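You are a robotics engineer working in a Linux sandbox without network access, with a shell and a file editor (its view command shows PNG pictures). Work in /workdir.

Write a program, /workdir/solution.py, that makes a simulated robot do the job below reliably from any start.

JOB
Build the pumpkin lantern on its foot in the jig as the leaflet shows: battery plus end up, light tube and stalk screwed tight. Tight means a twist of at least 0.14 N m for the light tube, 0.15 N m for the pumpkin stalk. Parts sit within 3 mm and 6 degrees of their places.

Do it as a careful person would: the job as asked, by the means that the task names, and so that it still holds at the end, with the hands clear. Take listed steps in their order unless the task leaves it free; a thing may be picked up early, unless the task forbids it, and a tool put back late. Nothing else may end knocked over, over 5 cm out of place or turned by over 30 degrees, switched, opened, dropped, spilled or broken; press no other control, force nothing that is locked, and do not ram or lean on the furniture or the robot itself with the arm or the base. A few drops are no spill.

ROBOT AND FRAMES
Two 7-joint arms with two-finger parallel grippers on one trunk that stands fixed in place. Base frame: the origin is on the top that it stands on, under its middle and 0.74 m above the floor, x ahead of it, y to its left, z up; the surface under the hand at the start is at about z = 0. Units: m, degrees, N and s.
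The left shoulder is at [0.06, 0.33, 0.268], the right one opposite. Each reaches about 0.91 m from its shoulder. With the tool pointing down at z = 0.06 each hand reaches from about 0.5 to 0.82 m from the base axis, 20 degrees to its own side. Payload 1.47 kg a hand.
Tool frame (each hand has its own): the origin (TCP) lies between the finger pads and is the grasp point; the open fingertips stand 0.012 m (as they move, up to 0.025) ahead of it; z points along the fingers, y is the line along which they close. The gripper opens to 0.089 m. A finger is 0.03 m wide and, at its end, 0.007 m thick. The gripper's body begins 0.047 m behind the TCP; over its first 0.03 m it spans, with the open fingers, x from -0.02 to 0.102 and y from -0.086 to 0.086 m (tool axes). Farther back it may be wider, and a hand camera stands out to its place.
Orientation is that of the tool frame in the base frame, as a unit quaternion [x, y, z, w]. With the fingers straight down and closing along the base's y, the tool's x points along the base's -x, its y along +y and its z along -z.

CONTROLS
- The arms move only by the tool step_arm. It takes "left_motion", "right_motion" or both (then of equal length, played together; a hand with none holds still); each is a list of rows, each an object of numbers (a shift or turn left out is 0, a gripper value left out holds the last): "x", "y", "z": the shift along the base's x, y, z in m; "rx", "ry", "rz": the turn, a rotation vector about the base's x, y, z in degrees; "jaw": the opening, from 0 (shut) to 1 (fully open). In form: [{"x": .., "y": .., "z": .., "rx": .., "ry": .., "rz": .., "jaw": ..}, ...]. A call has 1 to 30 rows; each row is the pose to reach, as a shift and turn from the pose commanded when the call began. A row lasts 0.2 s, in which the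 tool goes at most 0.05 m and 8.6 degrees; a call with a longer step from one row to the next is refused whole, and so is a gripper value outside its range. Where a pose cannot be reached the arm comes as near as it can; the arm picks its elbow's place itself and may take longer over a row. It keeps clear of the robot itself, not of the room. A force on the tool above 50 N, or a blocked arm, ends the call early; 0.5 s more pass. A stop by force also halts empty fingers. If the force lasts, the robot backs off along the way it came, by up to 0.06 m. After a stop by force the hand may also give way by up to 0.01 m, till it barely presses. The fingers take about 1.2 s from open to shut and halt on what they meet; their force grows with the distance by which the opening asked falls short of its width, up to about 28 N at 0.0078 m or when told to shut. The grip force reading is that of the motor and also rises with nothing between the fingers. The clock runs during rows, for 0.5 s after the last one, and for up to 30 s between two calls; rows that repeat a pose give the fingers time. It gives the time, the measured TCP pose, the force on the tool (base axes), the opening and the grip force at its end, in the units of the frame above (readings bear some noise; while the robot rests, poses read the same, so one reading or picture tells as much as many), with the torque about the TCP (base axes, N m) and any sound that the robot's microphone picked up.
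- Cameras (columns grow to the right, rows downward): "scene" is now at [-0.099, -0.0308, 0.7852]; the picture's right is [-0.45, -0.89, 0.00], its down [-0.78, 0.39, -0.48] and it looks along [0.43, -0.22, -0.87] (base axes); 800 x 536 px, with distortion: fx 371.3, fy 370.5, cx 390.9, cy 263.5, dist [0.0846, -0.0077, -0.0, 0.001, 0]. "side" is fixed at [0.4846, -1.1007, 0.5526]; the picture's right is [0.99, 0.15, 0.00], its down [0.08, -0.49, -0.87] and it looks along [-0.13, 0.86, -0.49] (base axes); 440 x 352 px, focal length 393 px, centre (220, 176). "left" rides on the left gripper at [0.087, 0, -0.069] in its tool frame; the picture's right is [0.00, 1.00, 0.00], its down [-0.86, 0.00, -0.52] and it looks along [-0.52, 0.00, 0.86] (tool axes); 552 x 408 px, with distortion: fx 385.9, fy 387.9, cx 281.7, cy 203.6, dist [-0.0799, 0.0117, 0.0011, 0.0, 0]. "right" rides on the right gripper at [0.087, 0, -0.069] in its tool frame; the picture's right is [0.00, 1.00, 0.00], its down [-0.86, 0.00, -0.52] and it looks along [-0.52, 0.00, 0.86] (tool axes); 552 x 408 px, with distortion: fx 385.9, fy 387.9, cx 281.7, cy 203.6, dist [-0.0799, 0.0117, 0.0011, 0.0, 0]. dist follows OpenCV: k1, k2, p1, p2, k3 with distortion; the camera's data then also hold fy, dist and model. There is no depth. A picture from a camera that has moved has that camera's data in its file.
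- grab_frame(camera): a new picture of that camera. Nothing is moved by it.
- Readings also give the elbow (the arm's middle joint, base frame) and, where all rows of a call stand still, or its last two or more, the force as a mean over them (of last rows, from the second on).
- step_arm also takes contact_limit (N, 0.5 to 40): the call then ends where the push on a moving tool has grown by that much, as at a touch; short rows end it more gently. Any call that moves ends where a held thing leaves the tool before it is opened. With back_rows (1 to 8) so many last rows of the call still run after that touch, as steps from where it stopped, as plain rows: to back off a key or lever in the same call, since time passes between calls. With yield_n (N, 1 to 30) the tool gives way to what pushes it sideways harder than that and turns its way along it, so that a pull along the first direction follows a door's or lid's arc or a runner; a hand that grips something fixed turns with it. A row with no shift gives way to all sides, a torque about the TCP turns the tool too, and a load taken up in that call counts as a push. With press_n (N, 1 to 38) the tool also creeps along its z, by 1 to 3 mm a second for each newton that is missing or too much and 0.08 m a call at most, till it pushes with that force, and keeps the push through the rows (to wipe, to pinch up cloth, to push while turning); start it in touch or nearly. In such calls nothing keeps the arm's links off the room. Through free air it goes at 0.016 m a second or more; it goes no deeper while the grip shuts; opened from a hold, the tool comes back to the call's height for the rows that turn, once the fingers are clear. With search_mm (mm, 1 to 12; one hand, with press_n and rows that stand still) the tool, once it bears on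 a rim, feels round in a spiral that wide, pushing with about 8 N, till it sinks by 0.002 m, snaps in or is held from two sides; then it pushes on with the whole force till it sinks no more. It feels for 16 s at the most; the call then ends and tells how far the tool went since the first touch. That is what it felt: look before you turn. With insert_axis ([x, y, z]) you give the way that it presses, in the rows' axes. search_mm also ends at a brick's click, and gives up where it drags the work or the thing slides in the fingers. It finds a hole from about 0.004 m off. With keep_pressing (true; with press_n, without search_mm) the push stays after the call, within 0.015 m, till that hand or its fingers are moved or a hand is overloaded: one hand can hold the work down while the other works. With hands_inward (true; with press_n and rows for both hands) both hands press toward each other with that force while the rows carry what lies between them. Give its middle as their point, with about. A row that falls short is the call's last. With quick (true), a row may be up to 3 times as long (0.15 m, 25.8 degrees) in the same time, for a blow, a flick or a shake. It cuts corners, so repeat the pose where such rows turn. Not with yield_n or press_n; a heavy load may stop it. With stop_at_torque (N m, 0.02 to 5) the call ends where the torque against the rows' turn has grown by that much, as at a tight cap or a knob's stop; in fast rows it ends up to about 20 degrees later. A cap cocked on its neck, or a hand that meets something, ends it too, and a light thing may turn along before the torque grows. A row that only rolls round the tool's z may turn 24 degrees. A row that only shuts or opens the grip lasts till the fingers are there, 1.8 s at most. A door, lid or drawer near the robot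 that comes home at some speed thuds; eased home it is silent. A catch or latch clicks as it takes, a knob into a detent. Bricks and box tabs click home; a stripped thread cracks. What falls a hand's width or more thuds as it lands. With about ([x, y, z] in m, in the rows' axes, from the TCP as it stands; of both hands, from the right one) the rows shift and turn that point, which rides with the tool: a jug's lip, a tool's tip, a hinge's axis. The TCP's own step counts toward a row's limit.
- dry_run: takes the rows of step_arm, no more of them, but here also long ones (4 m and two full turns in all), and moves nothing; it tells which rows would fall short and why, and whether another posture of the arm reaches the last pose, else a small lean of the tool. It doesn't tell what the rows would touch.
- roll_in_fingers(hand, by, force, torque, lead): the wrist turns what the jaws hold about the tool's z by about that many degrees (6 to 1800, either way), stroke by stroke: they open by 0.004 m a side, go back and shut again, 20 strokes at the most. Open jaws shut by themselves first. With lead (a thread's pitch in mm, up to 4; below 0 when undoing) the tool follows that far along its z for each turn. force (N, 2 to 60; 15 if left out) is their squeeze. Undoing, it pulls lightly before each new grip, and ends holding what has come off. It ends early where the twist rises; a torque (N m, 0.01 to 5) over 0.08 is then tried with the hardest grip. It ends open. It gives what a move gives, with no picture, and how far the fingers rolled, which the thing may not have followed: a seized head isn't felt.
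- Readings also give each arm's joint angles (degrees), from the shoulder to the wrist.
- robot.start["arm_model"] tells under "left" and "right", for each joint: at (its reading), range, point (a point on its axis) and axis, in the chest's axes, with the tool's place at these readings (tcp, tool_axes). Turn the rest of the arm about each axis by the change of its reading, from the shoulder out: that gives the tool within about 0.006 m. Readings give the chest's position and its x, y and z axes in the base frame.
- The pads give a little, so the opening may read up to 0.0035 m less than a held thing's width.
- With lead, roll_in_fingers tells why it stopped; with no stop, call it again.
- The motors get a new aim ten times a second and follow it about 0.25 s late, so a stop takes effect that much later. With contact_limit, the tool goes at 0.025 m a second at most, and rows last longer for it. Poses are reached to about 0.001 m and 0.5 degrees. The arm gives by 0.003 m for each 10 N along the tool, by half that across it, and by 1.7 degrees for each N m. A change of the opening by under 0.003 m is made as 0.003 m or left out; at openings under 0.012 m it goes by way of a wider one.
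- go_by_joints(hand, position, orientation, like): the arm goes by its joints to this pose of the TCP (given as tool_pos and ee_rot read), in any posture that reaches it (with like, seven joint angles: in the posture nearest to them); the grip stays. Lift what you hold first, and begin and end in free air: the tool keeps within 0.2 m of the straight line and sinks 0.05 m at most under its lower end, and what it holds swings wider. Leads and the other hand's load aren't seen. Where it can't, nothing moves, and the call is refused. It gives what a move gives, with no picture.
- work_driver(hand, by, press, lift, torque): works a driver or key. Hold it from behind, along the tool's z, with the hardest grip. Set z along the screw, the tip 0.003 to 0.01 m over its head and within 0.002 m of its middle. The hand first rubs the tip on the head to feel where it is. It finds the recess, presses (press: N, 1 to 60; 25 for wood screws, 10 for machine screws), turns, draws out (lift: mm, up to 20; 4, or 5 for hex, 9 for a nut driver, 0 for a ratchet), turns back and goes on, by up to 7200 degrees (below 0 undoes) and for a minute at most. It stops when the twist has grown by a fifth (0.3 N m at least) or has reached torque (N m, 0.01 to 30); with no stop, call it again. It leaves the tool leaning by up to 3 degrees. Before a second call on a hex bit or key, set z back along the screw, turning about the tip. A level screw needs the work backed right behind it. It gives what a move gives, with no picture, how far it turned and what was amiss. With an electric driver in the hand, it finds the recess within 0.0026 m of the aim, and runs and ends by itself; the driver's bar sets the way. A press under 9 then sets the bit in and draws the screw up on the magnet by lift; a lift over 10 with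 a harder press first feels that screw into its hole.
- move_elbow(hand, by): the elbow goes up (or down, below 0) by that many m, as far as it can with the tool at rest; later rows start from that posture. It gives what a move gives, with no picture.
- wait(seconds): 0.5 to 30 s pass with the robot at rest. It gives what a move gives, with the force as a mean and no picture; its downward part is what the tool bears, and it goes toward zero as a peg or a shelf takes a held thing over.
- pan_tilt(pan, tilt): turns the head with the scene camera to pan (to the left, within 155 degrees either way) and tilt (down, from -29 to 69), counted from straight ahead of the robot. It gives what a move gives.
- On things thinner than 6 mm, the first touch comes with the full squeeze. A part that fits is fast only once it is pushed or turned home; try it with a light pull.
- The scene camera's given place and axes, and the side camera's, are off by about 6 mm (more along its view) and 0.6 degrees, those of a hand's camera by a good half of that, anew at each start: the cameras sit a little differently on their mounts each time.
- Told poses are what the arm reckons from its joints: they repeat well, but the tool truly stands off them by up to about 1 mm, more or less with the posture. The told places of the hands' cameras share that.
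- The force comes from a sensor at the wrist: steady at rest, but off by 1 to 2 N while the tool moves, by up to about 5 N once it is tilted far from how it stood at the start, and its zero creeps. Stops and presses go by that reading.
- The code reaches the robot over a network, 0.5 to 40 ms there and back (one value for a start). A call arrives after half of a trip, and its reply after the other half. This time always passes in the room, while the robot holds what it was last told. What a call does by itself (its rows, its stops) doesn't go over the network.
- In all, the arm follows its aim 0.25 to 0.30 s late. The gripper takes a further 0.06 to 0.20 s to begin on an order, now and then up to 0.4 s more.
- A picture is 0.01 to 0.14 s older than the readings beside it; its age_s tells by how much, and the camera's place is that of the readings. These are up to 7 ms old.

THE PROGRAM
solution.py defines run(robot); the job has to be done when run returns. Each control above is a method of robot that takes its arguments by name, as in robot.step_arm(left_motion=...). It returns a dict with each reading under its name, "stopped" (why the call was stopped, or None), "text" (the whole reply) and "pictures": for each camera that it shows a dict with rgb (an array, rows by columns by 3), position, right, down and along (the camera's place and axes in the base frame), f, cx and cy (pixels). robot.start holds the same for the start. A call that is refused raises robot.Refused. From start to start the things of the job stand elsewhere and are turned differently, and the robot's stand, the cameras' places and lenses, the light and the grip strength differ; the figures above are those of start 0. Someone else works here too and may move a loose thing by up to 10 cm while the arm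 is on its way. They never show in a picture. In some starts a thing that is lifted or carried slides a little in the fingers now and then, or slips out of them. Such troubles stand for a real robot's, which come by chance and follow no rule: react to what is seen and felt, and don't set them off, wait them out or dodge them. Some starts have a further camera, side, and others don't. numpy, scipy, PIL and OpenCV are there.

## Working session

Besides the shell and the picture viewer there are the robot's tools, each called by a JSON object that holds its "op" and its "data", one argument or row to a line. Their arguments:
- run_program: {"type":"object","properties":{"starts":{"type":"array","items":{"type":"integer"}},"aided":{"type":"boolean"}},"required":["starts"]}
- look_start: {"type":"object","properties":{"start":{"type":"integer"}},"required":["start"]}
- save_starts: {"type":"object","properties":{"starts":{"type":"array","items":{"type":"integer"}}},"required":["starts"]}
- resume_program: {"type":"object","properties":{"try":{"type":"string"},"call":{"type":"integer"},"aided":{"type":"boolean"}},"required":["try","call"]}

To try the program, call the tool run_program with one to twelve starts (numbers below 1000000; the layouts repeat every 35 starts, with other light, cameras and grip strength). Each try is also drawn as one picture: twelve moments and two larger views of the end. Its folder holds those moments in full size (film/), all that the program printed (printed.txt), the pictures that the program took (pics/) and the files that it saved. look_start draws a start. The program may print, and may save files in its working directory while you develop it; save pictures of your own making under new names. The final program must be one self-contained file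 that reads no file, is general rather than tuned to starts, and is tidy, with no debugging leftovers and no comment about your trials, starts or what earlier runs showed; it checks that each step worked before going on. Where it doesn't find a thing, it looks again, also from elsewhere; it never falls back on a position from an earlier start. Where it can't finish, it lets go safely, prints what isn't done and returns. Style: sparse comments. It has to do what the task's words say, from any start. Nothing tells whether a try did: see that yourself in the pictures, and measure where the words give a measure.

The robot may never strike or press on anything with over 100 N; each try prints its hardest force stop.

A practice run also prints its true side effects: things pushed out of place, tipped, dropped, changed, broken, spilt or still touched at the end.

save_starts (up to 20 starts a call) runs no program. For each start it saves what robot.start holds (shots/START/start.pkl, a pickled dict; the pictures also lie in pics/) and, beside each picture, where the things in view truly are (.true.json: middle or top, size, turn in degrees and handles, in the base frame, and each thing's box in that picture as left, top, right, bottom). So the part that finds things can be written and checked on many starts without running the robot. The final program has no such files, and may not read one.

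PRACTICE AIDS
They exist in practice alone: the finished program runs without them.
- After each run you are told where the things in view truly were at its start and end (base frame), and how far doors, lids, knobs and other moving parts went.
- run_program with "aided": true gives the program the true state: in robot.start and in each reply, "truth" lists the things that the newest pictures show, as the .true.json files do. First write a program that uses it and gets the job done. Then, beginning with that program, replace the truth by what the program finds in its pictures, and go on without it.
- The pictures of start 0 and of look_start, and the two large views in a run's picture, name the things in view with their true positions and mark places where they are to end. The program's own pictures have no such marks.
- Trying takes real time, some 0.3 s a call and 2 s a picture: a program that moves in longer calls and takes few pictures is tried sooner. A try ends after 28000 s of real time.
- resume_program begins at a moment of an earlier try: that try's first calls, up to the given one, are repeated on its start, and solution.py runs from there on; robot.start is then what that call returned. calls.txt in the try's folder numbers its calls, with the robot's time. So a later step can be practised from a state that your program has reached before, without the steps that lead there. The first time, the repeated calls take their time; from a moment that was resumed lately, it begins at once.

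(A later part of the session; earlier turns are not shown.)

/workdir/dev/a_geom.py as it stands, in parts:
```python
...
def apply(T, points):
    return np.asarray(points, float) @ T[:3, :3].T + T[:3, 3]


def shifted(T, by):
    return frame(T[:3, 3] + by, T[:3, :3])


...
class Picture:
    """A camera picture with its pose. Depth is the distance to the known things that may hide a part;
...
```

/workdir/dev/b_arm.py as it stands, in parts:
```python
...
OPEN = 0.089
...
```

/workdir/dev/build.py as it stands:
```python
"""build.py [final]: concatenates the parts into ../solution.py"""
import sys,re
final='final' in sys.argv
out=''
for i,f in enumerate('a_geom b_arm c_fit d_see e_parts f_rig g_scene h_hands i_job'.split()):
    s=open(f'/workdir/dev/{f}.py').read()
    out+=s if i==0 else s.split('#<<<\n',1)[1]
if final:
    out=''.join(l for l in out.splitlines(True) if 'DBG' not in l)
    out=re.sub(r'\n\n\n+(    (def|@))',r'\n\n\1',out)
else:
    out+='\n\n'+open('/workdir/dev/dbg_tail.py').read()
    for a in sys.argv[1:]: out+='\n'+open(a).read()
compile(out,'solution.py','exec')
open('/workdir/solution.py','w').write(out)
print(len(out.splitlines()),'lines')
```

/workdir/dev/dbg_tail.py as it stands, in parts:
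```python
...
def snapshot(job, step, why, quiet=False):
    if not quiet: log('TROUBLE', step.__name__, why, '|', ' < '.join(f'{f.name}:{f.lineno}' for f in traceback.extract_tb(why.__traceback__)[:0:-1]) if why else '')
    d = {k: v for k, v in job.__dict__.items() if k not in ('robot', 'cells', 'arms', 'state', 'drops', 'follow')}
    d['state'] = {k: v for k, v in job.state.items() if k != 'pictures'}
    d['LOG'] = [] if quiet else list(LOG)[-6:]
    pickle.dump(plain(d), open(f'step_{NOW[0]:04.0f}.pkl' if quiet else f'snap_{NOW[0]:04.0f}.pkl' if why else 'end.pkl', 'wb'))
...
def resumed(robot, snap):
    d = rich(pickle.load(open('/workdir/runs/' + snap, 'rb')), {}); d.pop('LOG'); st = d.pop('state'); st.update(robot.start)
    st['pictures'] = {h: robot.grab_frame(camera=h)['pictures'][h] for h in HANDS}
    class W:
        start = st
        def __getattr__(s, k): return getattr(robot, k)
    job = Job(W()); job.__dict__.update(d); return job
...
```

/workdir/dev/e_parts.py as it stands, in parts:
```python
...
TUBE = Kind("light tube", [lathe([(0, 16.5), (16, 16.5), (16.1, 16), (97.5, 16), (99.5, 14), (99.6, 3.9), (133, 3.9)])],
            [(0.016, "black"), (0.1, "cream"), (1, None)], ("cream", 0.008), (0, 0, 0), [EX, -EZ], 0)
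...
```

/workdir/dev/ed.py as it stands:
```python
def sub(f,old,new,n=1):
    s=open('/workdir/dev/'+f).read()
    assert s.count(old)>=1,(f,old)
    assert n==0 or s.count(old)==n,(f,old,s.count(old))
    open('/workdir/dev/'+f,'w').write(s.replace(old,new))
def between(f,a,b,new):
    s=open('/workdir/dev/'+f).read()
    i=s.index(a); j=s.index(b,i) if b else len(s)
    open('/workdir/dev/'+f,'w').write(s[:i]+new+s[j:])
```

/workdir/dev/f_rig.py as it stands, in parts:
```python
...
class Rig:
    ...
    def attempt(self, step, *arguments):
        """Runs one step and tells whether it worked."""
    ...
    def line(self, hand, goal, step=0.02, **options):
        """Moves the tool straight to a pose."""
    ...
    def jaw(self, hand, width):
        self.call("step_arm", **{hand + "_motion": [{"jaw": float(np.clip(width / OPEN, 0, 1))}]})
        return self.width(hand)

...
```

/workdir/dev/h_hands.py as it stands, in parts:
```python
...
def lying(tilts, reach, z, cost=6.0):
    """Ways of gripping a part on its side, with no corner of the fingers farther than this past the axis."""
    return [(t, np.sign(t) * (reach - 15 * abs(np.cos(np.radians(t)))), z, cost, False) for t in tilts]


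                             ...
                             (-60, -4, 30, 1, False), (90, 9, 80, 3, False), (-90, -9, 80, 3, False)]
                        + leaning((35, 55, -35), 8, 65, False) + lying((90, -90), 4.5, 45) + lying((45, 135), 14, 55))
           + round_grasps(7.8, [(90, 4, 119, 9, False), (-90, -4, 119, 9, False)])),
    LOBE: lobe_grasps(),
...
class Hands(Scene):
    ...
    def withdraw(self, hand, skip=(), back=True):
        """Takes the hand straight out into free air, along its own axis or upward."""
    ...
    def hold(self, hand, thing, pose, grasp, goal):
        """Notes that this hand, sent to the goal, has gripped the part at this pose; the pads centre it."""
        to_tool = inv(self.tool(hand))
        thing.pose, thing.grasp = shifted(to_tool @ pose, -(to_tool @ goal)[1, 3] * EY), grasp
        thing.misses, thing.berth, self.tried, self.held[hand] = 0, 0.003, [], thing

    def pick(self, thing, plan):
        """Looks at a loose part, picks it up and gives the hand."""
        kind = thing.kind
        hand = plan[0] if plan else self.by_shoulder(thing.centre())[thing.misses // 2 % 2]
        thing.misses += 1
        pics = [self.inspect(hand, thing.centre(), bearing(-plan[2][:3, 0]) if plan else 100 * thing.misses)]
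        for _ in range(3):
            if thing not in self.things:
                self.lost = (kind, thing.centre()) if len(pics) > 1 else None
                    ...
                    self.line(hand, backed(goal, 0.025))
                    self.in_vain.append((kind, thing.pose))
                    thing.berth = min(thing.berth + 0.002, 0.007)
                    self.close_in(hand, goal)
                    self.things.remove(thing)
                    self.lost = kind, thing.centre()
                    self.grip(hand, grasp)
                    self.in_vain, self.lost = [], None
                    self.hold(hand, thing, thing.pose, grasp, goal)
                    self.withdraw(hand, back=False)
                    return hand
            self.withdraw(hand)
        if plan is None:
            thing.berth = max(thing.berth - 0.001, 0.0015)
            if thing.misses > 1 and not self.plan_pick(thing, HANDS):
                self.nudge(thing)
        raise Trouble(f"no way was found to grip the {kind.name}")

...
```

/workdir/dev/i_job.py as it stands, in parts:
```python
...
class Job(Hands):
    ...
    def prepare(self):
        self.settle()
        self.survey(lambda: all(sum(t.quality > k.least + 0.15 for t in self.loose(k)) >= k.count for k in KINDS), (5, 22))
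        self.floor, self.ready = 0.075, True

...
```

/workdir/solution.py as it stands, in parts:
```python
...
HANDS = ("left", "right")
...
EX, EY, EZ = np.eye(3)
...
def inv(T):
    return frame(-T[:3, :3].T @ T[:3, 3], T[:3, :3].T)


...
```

View /tmp/a.png

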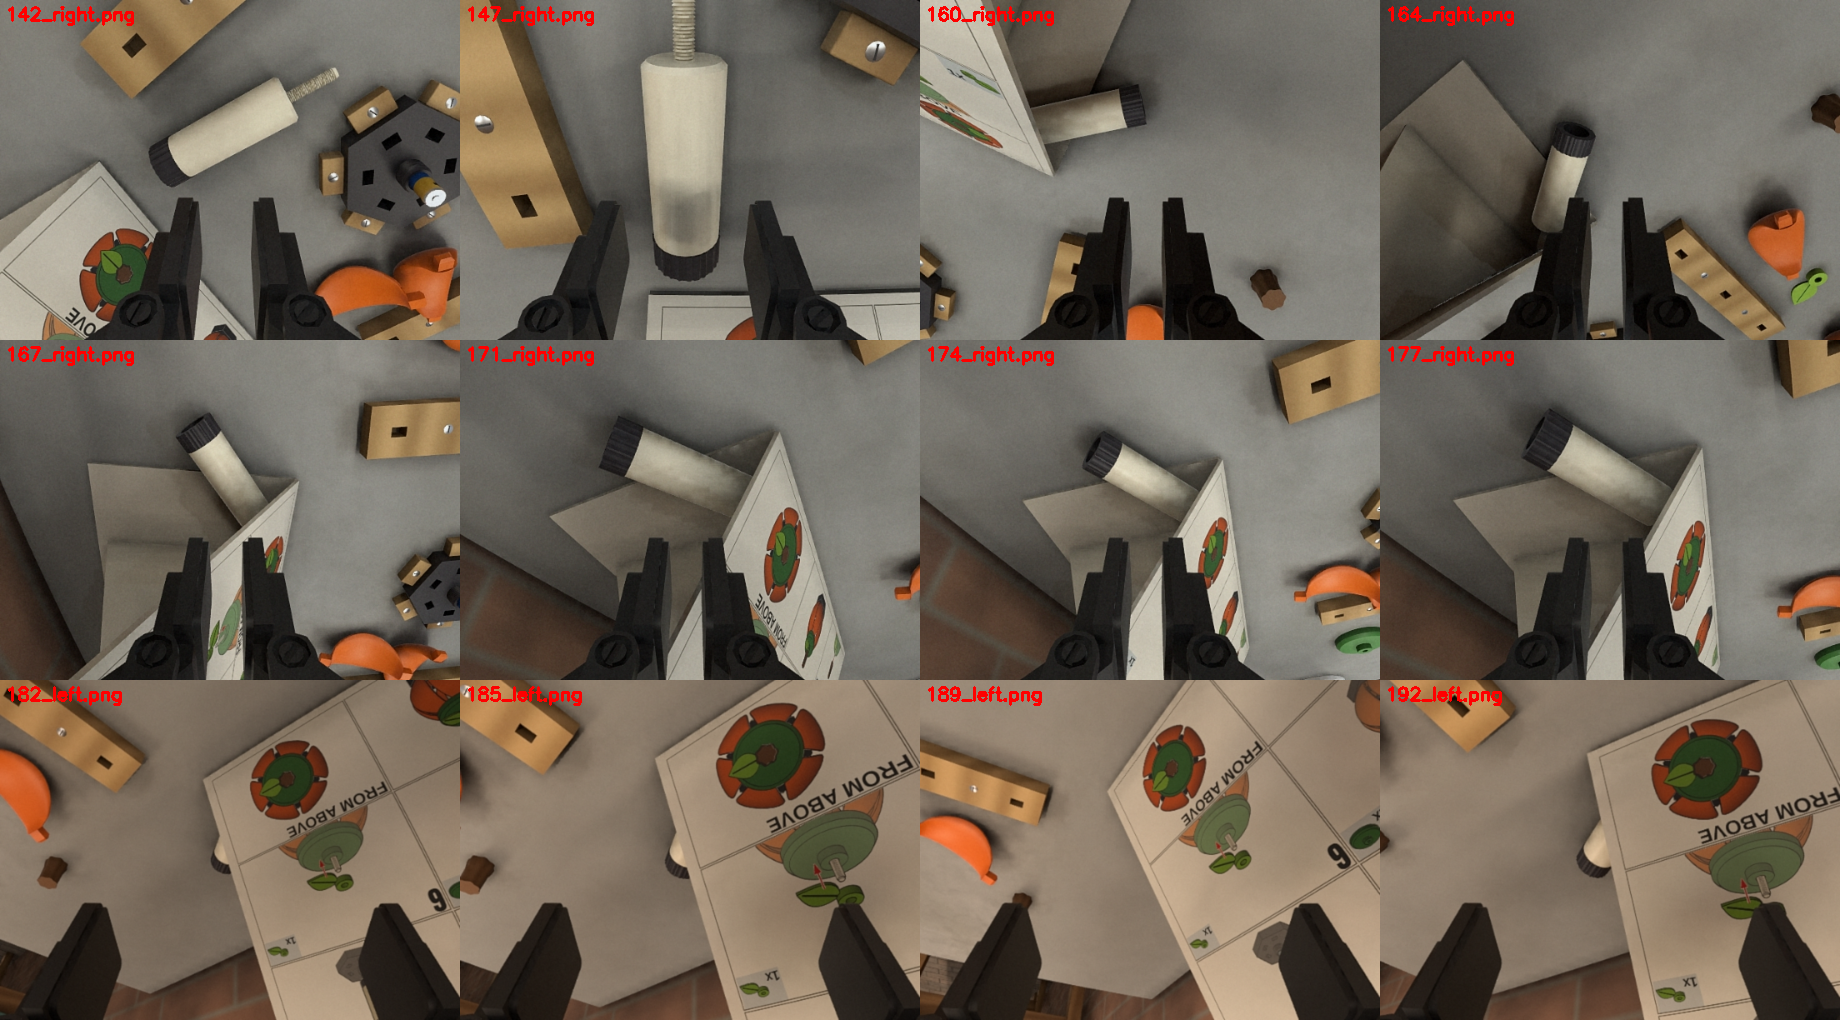

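```bash
cd /workdir/dev; python3 - <<'E'
from ed import *
sub('h_hands.py','''lying((90, -90), 4.5, 45) + lying((45, 135), 14, 55))''','''lying((90, -90), 4.5, 45) + lying((45, 135), 14, 55)
                        + lying((105, 120, 135, 150, -105, -120), 11, 14, 8.0))''')
sub('h_hands.py','''                    self.hold(hand, thing, thing.pose, grasp, goal)
                    self.withdraw(hand, back=False)
''','''                    self.hold(hand, thing, thing.pose, grasp, goal)
                    self.draw_out(hand)
                    self.withdraw(hand, back=False)
''')
sub('h_hands.py','''    def pick(self, thing, plan):''','''    def draw_out(self, hand):
        """Draws a held part that reaches into the leaflet's open side clear of it."""
        thing, tool = self.held[hand], inv(self.leaflet) @ self.tool(hand)
        x, y, _ = apply(tool @ thing.pose, thing.kind.points).T
        side = np.sign(tool[0, 3])
        depth = np.max(0.225 - side * x, initial=0, where=abs(y) < 0.095)
        if abs(tool[0, 3]) > 0.2 and depth > 0.005:
            log("draw out", depth)  # DBG
            self.line(hand, shifted(self.tool(hand), 0.004 * EZ + side * depth * self.leaflet[:3, 0]), 0.005, contact_limit=6)

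    def pick(self, thing, plan):''')
E
cat > /tmp/r.py <<'E'
def run(robot):
    job = resumed(robot, '057_start719/step_0136.pkl')
    job.mount = {h: np.eye(4) for h in HANDS}; job.tones = {}; job.foot = {}; job.votes *= 0
    keep = [t for t in job.things if t.placed]; job.things = keep
    job.camera = {h: inv(job.tool(h)) @ Picture(job.state["pictures"][h]).told for h in HANDS}
    for h in HANDS: job.jaw(h, OPEN)
    job.prepare()
    job.snapshot(None, None, True)
    for k in range(4):
        if job.attempt(job.add, TUBE): break
        job.failures += 1; job.attempt(job.recover)
E
python3 build.py /tmp/r.py; ls ../runs/057_start719/step_01*; sed -n '128,140p' ../runs/065_start3029/calls.txt; grep -n "def nearest_grasp" -A42 h_hands.py | cut -c1-170
```

```text
2572 lines
../runs/057_start719/step_0136.pkl
128 202.2 s go_by_joints
129 203.7 s go_by_joints
130 205.3 s step_arm
131 209.5 s go_by_joints
132 210.5 s wait
133 210.5 s grab_frame
134 213.4 s go_by_joints
135 214.5 s wait
136 214.5 s grab_frame
137 221.1 s go_by_joints
138 222.1 s wait
139 222.1 s grab_frame
140 224.7 s go_by_joints
290:    def nearest_grasp(self, thing, grasp, planned):
291-        """The grasp on the part as it is seen now, with the part's frame turned so that it is nearest to the plan."""
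292-        wanted = planned @ inv(grasp.pose)
293-        if thing.kind is LOBE:
294-            turns = [np.eye(4), frame(R=turn(EX, 180))]
295-        elif thing.kind is LEAF:
296-            turns = [np.eye(4)]
297-        else:
298-            turns = [flat(0, 0, bearing(thing.pose[:3, :3].T @ wanted[:3, 0]))]
299-        same = min((thing.pose @ T for T in turns), key=lambda T: gap(T, wanted)[1])
300-        if thing.kind is not STALK:
301-            thing.pose = same
302-        return same @ grasp.pose
303-
304-    def measure(self, pics, holder):
305-        """The part that the holder has, as the pictures show it. It may have slid and swung between the pads."""
306-        thing, tool = self.held[holder], self.tool(holder)
307-        kind, pads = thing.kind, backed(tool, 0.008 - finger_reach(thing.grasp.width))
308-        for pic in pics:
309-            self.screen(pic, [thing])
310-        sigma = np.array([0.004, 0.0012, 0.004, 0.02, 0.12, 0.15 if kind in (LEAF, STALK) else 0.03])
311-        sigma += 0 if pics[0].hand == holder else np.repeat([0.001, 0.01], 3)
312-        seen = fit(kind, pics, tool @ thing.pose, pads, sigma)
313-        if seen.quality < 0.75:
314-            guess = tool @ thing.pose
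315-            if not thing.grasp.final:
316-                sigma[3] = 0.12
317-                seen = max(seen, fit(kind, pics, guess, pads, sigma), key=lambda t: t.quality)
318-            starts = [([pic], guess) for pic in pics]
319-            if len(pics) > 1:
320-                slides = np.stack(np.meshgrid(np.linspace(-0.012, 0.012, 7), 0, np.linspace(-0.012, 0.02, 9), 0,
321-                                              np.radians(np.arange(-84, 85, 6)), 0), -1).reshape(-1, 6)
322-                poses = np.array([moved(guess, pads, d) for d in slides])
323-                starts.insert(0, (pics, poses[np.argmax(likeness(kind, pics, poses) - 0.002 * np.linalg.norm(slides / sigma, axis=1))]))
324-            for some, T in starts:
325-                if seen.quality < 0.75:
326-                    other = fit(kind, some, shaken(kind, some, T, pads, sigma * [0.5, 0.5, 0.5, 0.5, 0.5, 1], self.rng), pads, sigma)
327-                    other = other if some == pics else fit(kind, pics, other.pose, pads, sigma)
328-                    seen = other if other.quality > seen.quality + (0.03 if some == pics else 0.1) else seen
329-        d = inv(pads) @ seen.pose @ inv(tool @ thing.pose) @ pads  # DBG
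330-        LOG.append(("held", self.state["t"], kind, [bare(p) for p in pics], seen.pose, pads, tool @ thing.pose, sigma))  # DBG
331-        log("held", kind.name, holder, [p.hand[0] for p in pics], f"q{seen.quality:.2f} s{seen.shown:.2f}", d[:3, 3] * 1000, np.degrees(rotvec(d[:3, :3])), self.versu
332-        return seen
```

{"op": "resume_program", "data": {
  "try": "065_start3029",
  "call": 133,
  "aided": true
}}

```text
start 3029: the program ran to its end; ended at 786 s after 362 calls; force stops 0; side effects: none; picture: runs/066_start3029/film.png
truly, at the start (base frame, m): battery middle [0.099, 0.128, 0.025], turned 164.0 degrees; pumpkin lobe middle [0.185, -0.031, 0.019], turned 6.0 degrees; pumpkin lobe middle [0.252, -0.297, 0.019], turned 67.0 degrees; pumpkin lobe middle [0.312, -0.089, 0.019], turned -64.0 degrees; pumpkin lobe middle [0.411, -0.511, 0.019], turned 26.0 degrees; pumpkin lobe middle [0.598, -0.354, 0.019], turned 28.0 degrees; pumpkin lobe middle [0.372, -0.058, 0.019], turned -144.0 degrees; pumpkin crown middle [0.175, 0.089, 0.012], turned 138.0 degrees; pumpkin leaf middle [0.506, -0.424, 0.004], turned 169.0 degrees; light tube middle [0.5, -0.214, 0.016], turned -53.0 degrees; pumpkin stalk middle [0.728, -0.367, 0.016], turned 178.0 degrees; lantern leaflet middle [0.558, 0.06, 0.133], turned -54.0 degrees; lantern foot middle [0.375, -0.191, 0.016], turned -45.0 degrees
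truly, at the end (base frame, m): battery middle [0.374, -0.191, 0.029], turned 67.0 degrees; pumpkin lobe middle [0.185, -0.031, 0.019], turned 6.0 degrees; pumpkin lobe middle [0.252, -0.297, 0.019], turned 67.0 degrees; pumpkin lobe middle [0.312, -0.089, 0.019], turned -64.0 degrees; pumpkin lobe middle [0.411, -0.511, 0.019], turned 26.0 degrees; pumpkin lobe middle [0.598, -0.354, 0.019], turned 28.0 degrees; pumpkin lobe middle [0.372, -0.058, 0.019], turned -144.0 degrees; pumpkin crown middle [0.175, 0.089, 0.012], turned 138.0 degrees; pumpkin leaf middle [0.506, -0.424, 0.004], turned 169.0 degrees; light tube middle [0.845, -0.019, 0.016], turned -135.0 degrees; pumpkin stalk middle [0.728, -0.367, 0.016], turned 178.0 degrees; lantern leaflet middle [0.558, 0.06, 0.133], turned -54.0 degrees; lantern foot middle [0.374, -0.191, 0.016], turned -44.0 degrees
add: the right hand closed to 0 mm, not 32 mm
add: the light tube is not where it was
add: the light tube is not where it was
add: the light tube is not where it was
```

```bash
cd /workdir; ls; ls dev; cut -c1-200 runs/066_start3029/log.txt | grep -v "forces\|tighten" | head -80
```

```text
bak
dev
pics
runs
shots
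solution.py
start0
tab.py
tab2.py
__pycache__
a_geom.py
b_arm.py
build.py
c_fit.py
d_see.py
data.py
dbg_tail.py
devkit.py
drive.py
e_parts.py
ed.py
ex.py
f_rig.py
final_v1.txt
fit_fingers.py
fit_lobe.py
fit_parts.py
fit_rest.py
g_scene.py
h_hands.py
i_job.py
last.py
lobeP.npy
lv.sh
mont.py
off.py
old_job.txt
stress.py
t_cal.py
t_chain.py
t_col.py
t_cover.py
t_det.py
t_dim.py
t_fp.py
t_ik.py
t_kin.py
t_lf.py
t_ov.py
t_ov2.py
t_plan.py
t_scene.py
truth.py
v_dist.py
v_last.py
v_log.py
v_miss.py
v_parts.py
v_post.py
v_tmp.py
v_tmp2.py
wood.npy
world.py
[235] fingers 0.06862182551898652 1.0
[235] cal right 5 0.95 [3.35 1.58 2.07] [-0.57  0.17 -0.06] [ 374.08 -191.61   -0.1 ] 15.579170201019384
[256] fingers 0.05330592531177382 1.0
[256] cal left 5 0.94 [-2.66  1.22  2.17] [-0.27  0.19 -0.21] [ 373.56 -190.83   -0.16] 15.826319399886774
[329] look_for light tube [ 0.37 -0.19  0.06] 3 []
[350] look_for light tube [ 0.26 -0.73  0.01] 3 []
[369] look_for light tube [ 0.18 -0.59  0.01] 3 []
[394] look_for light tube [ 0.08 -0.55  0.01] 3 []
[438] pick light tube right q0.65 d0.0 a0.0 tilt0 w0.032 False [ 0.36 -0.77  0.02] [ 9.85 15.  ] | err [-482.98 -738.11    1.51] tilt 90/90
[444] grip right 0.0 19.7
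[445] TROUBLE add the right hand closed to 0 mm, not 32 mm | grip:1786 < pick:1844 < fetch:2140 < add:2450
[457] look_for light tube [ 0.36 -0.77  0.01] 3 []
[502] look_for light tube [ 0.37 -0.19  0.06] 3 []
[518] look_for light tube [ 0.25 -0.65  0.01] 3 []
[540] look_for light tube [ 0.09 -0.48  0.01] 3 []
[552] look_for light tube [ 0.38 -0.87  0.01] 3 []
[572] TROUBLE add the light tube is not where it was | pick:1813 < fetch:2140 < add:2450
[622] look_for light tube [ 0.37 -0.19  0.06] 3 []
[640] look_for light tube [ 0.2  -0.67  0.01] 3 []
[652] look_for light tube [ 0.22 -0.61  0.01] 3 []
[665] look_for light tube [ 0.15 -0.59  0.01] 3 []
[683] TROUBLE add the light tube is not where it was | pick:1813 < fetch:2140 < add:2450
[729] look_for light tube [ 0.37 -0.19  0.06] 3 []
[743] look_for light tube [ 0.27 -0.66  0.01] 3 []
[754] look_for light tube [ 0.19 -0.67  0.01] 3 []
[770] look_for light tube [ 0.19 -0.58  0.01] 3 []
[786] TROUBLE add the light tube is not where it was | pick:1813 < fetch:2140 < add:2450
```

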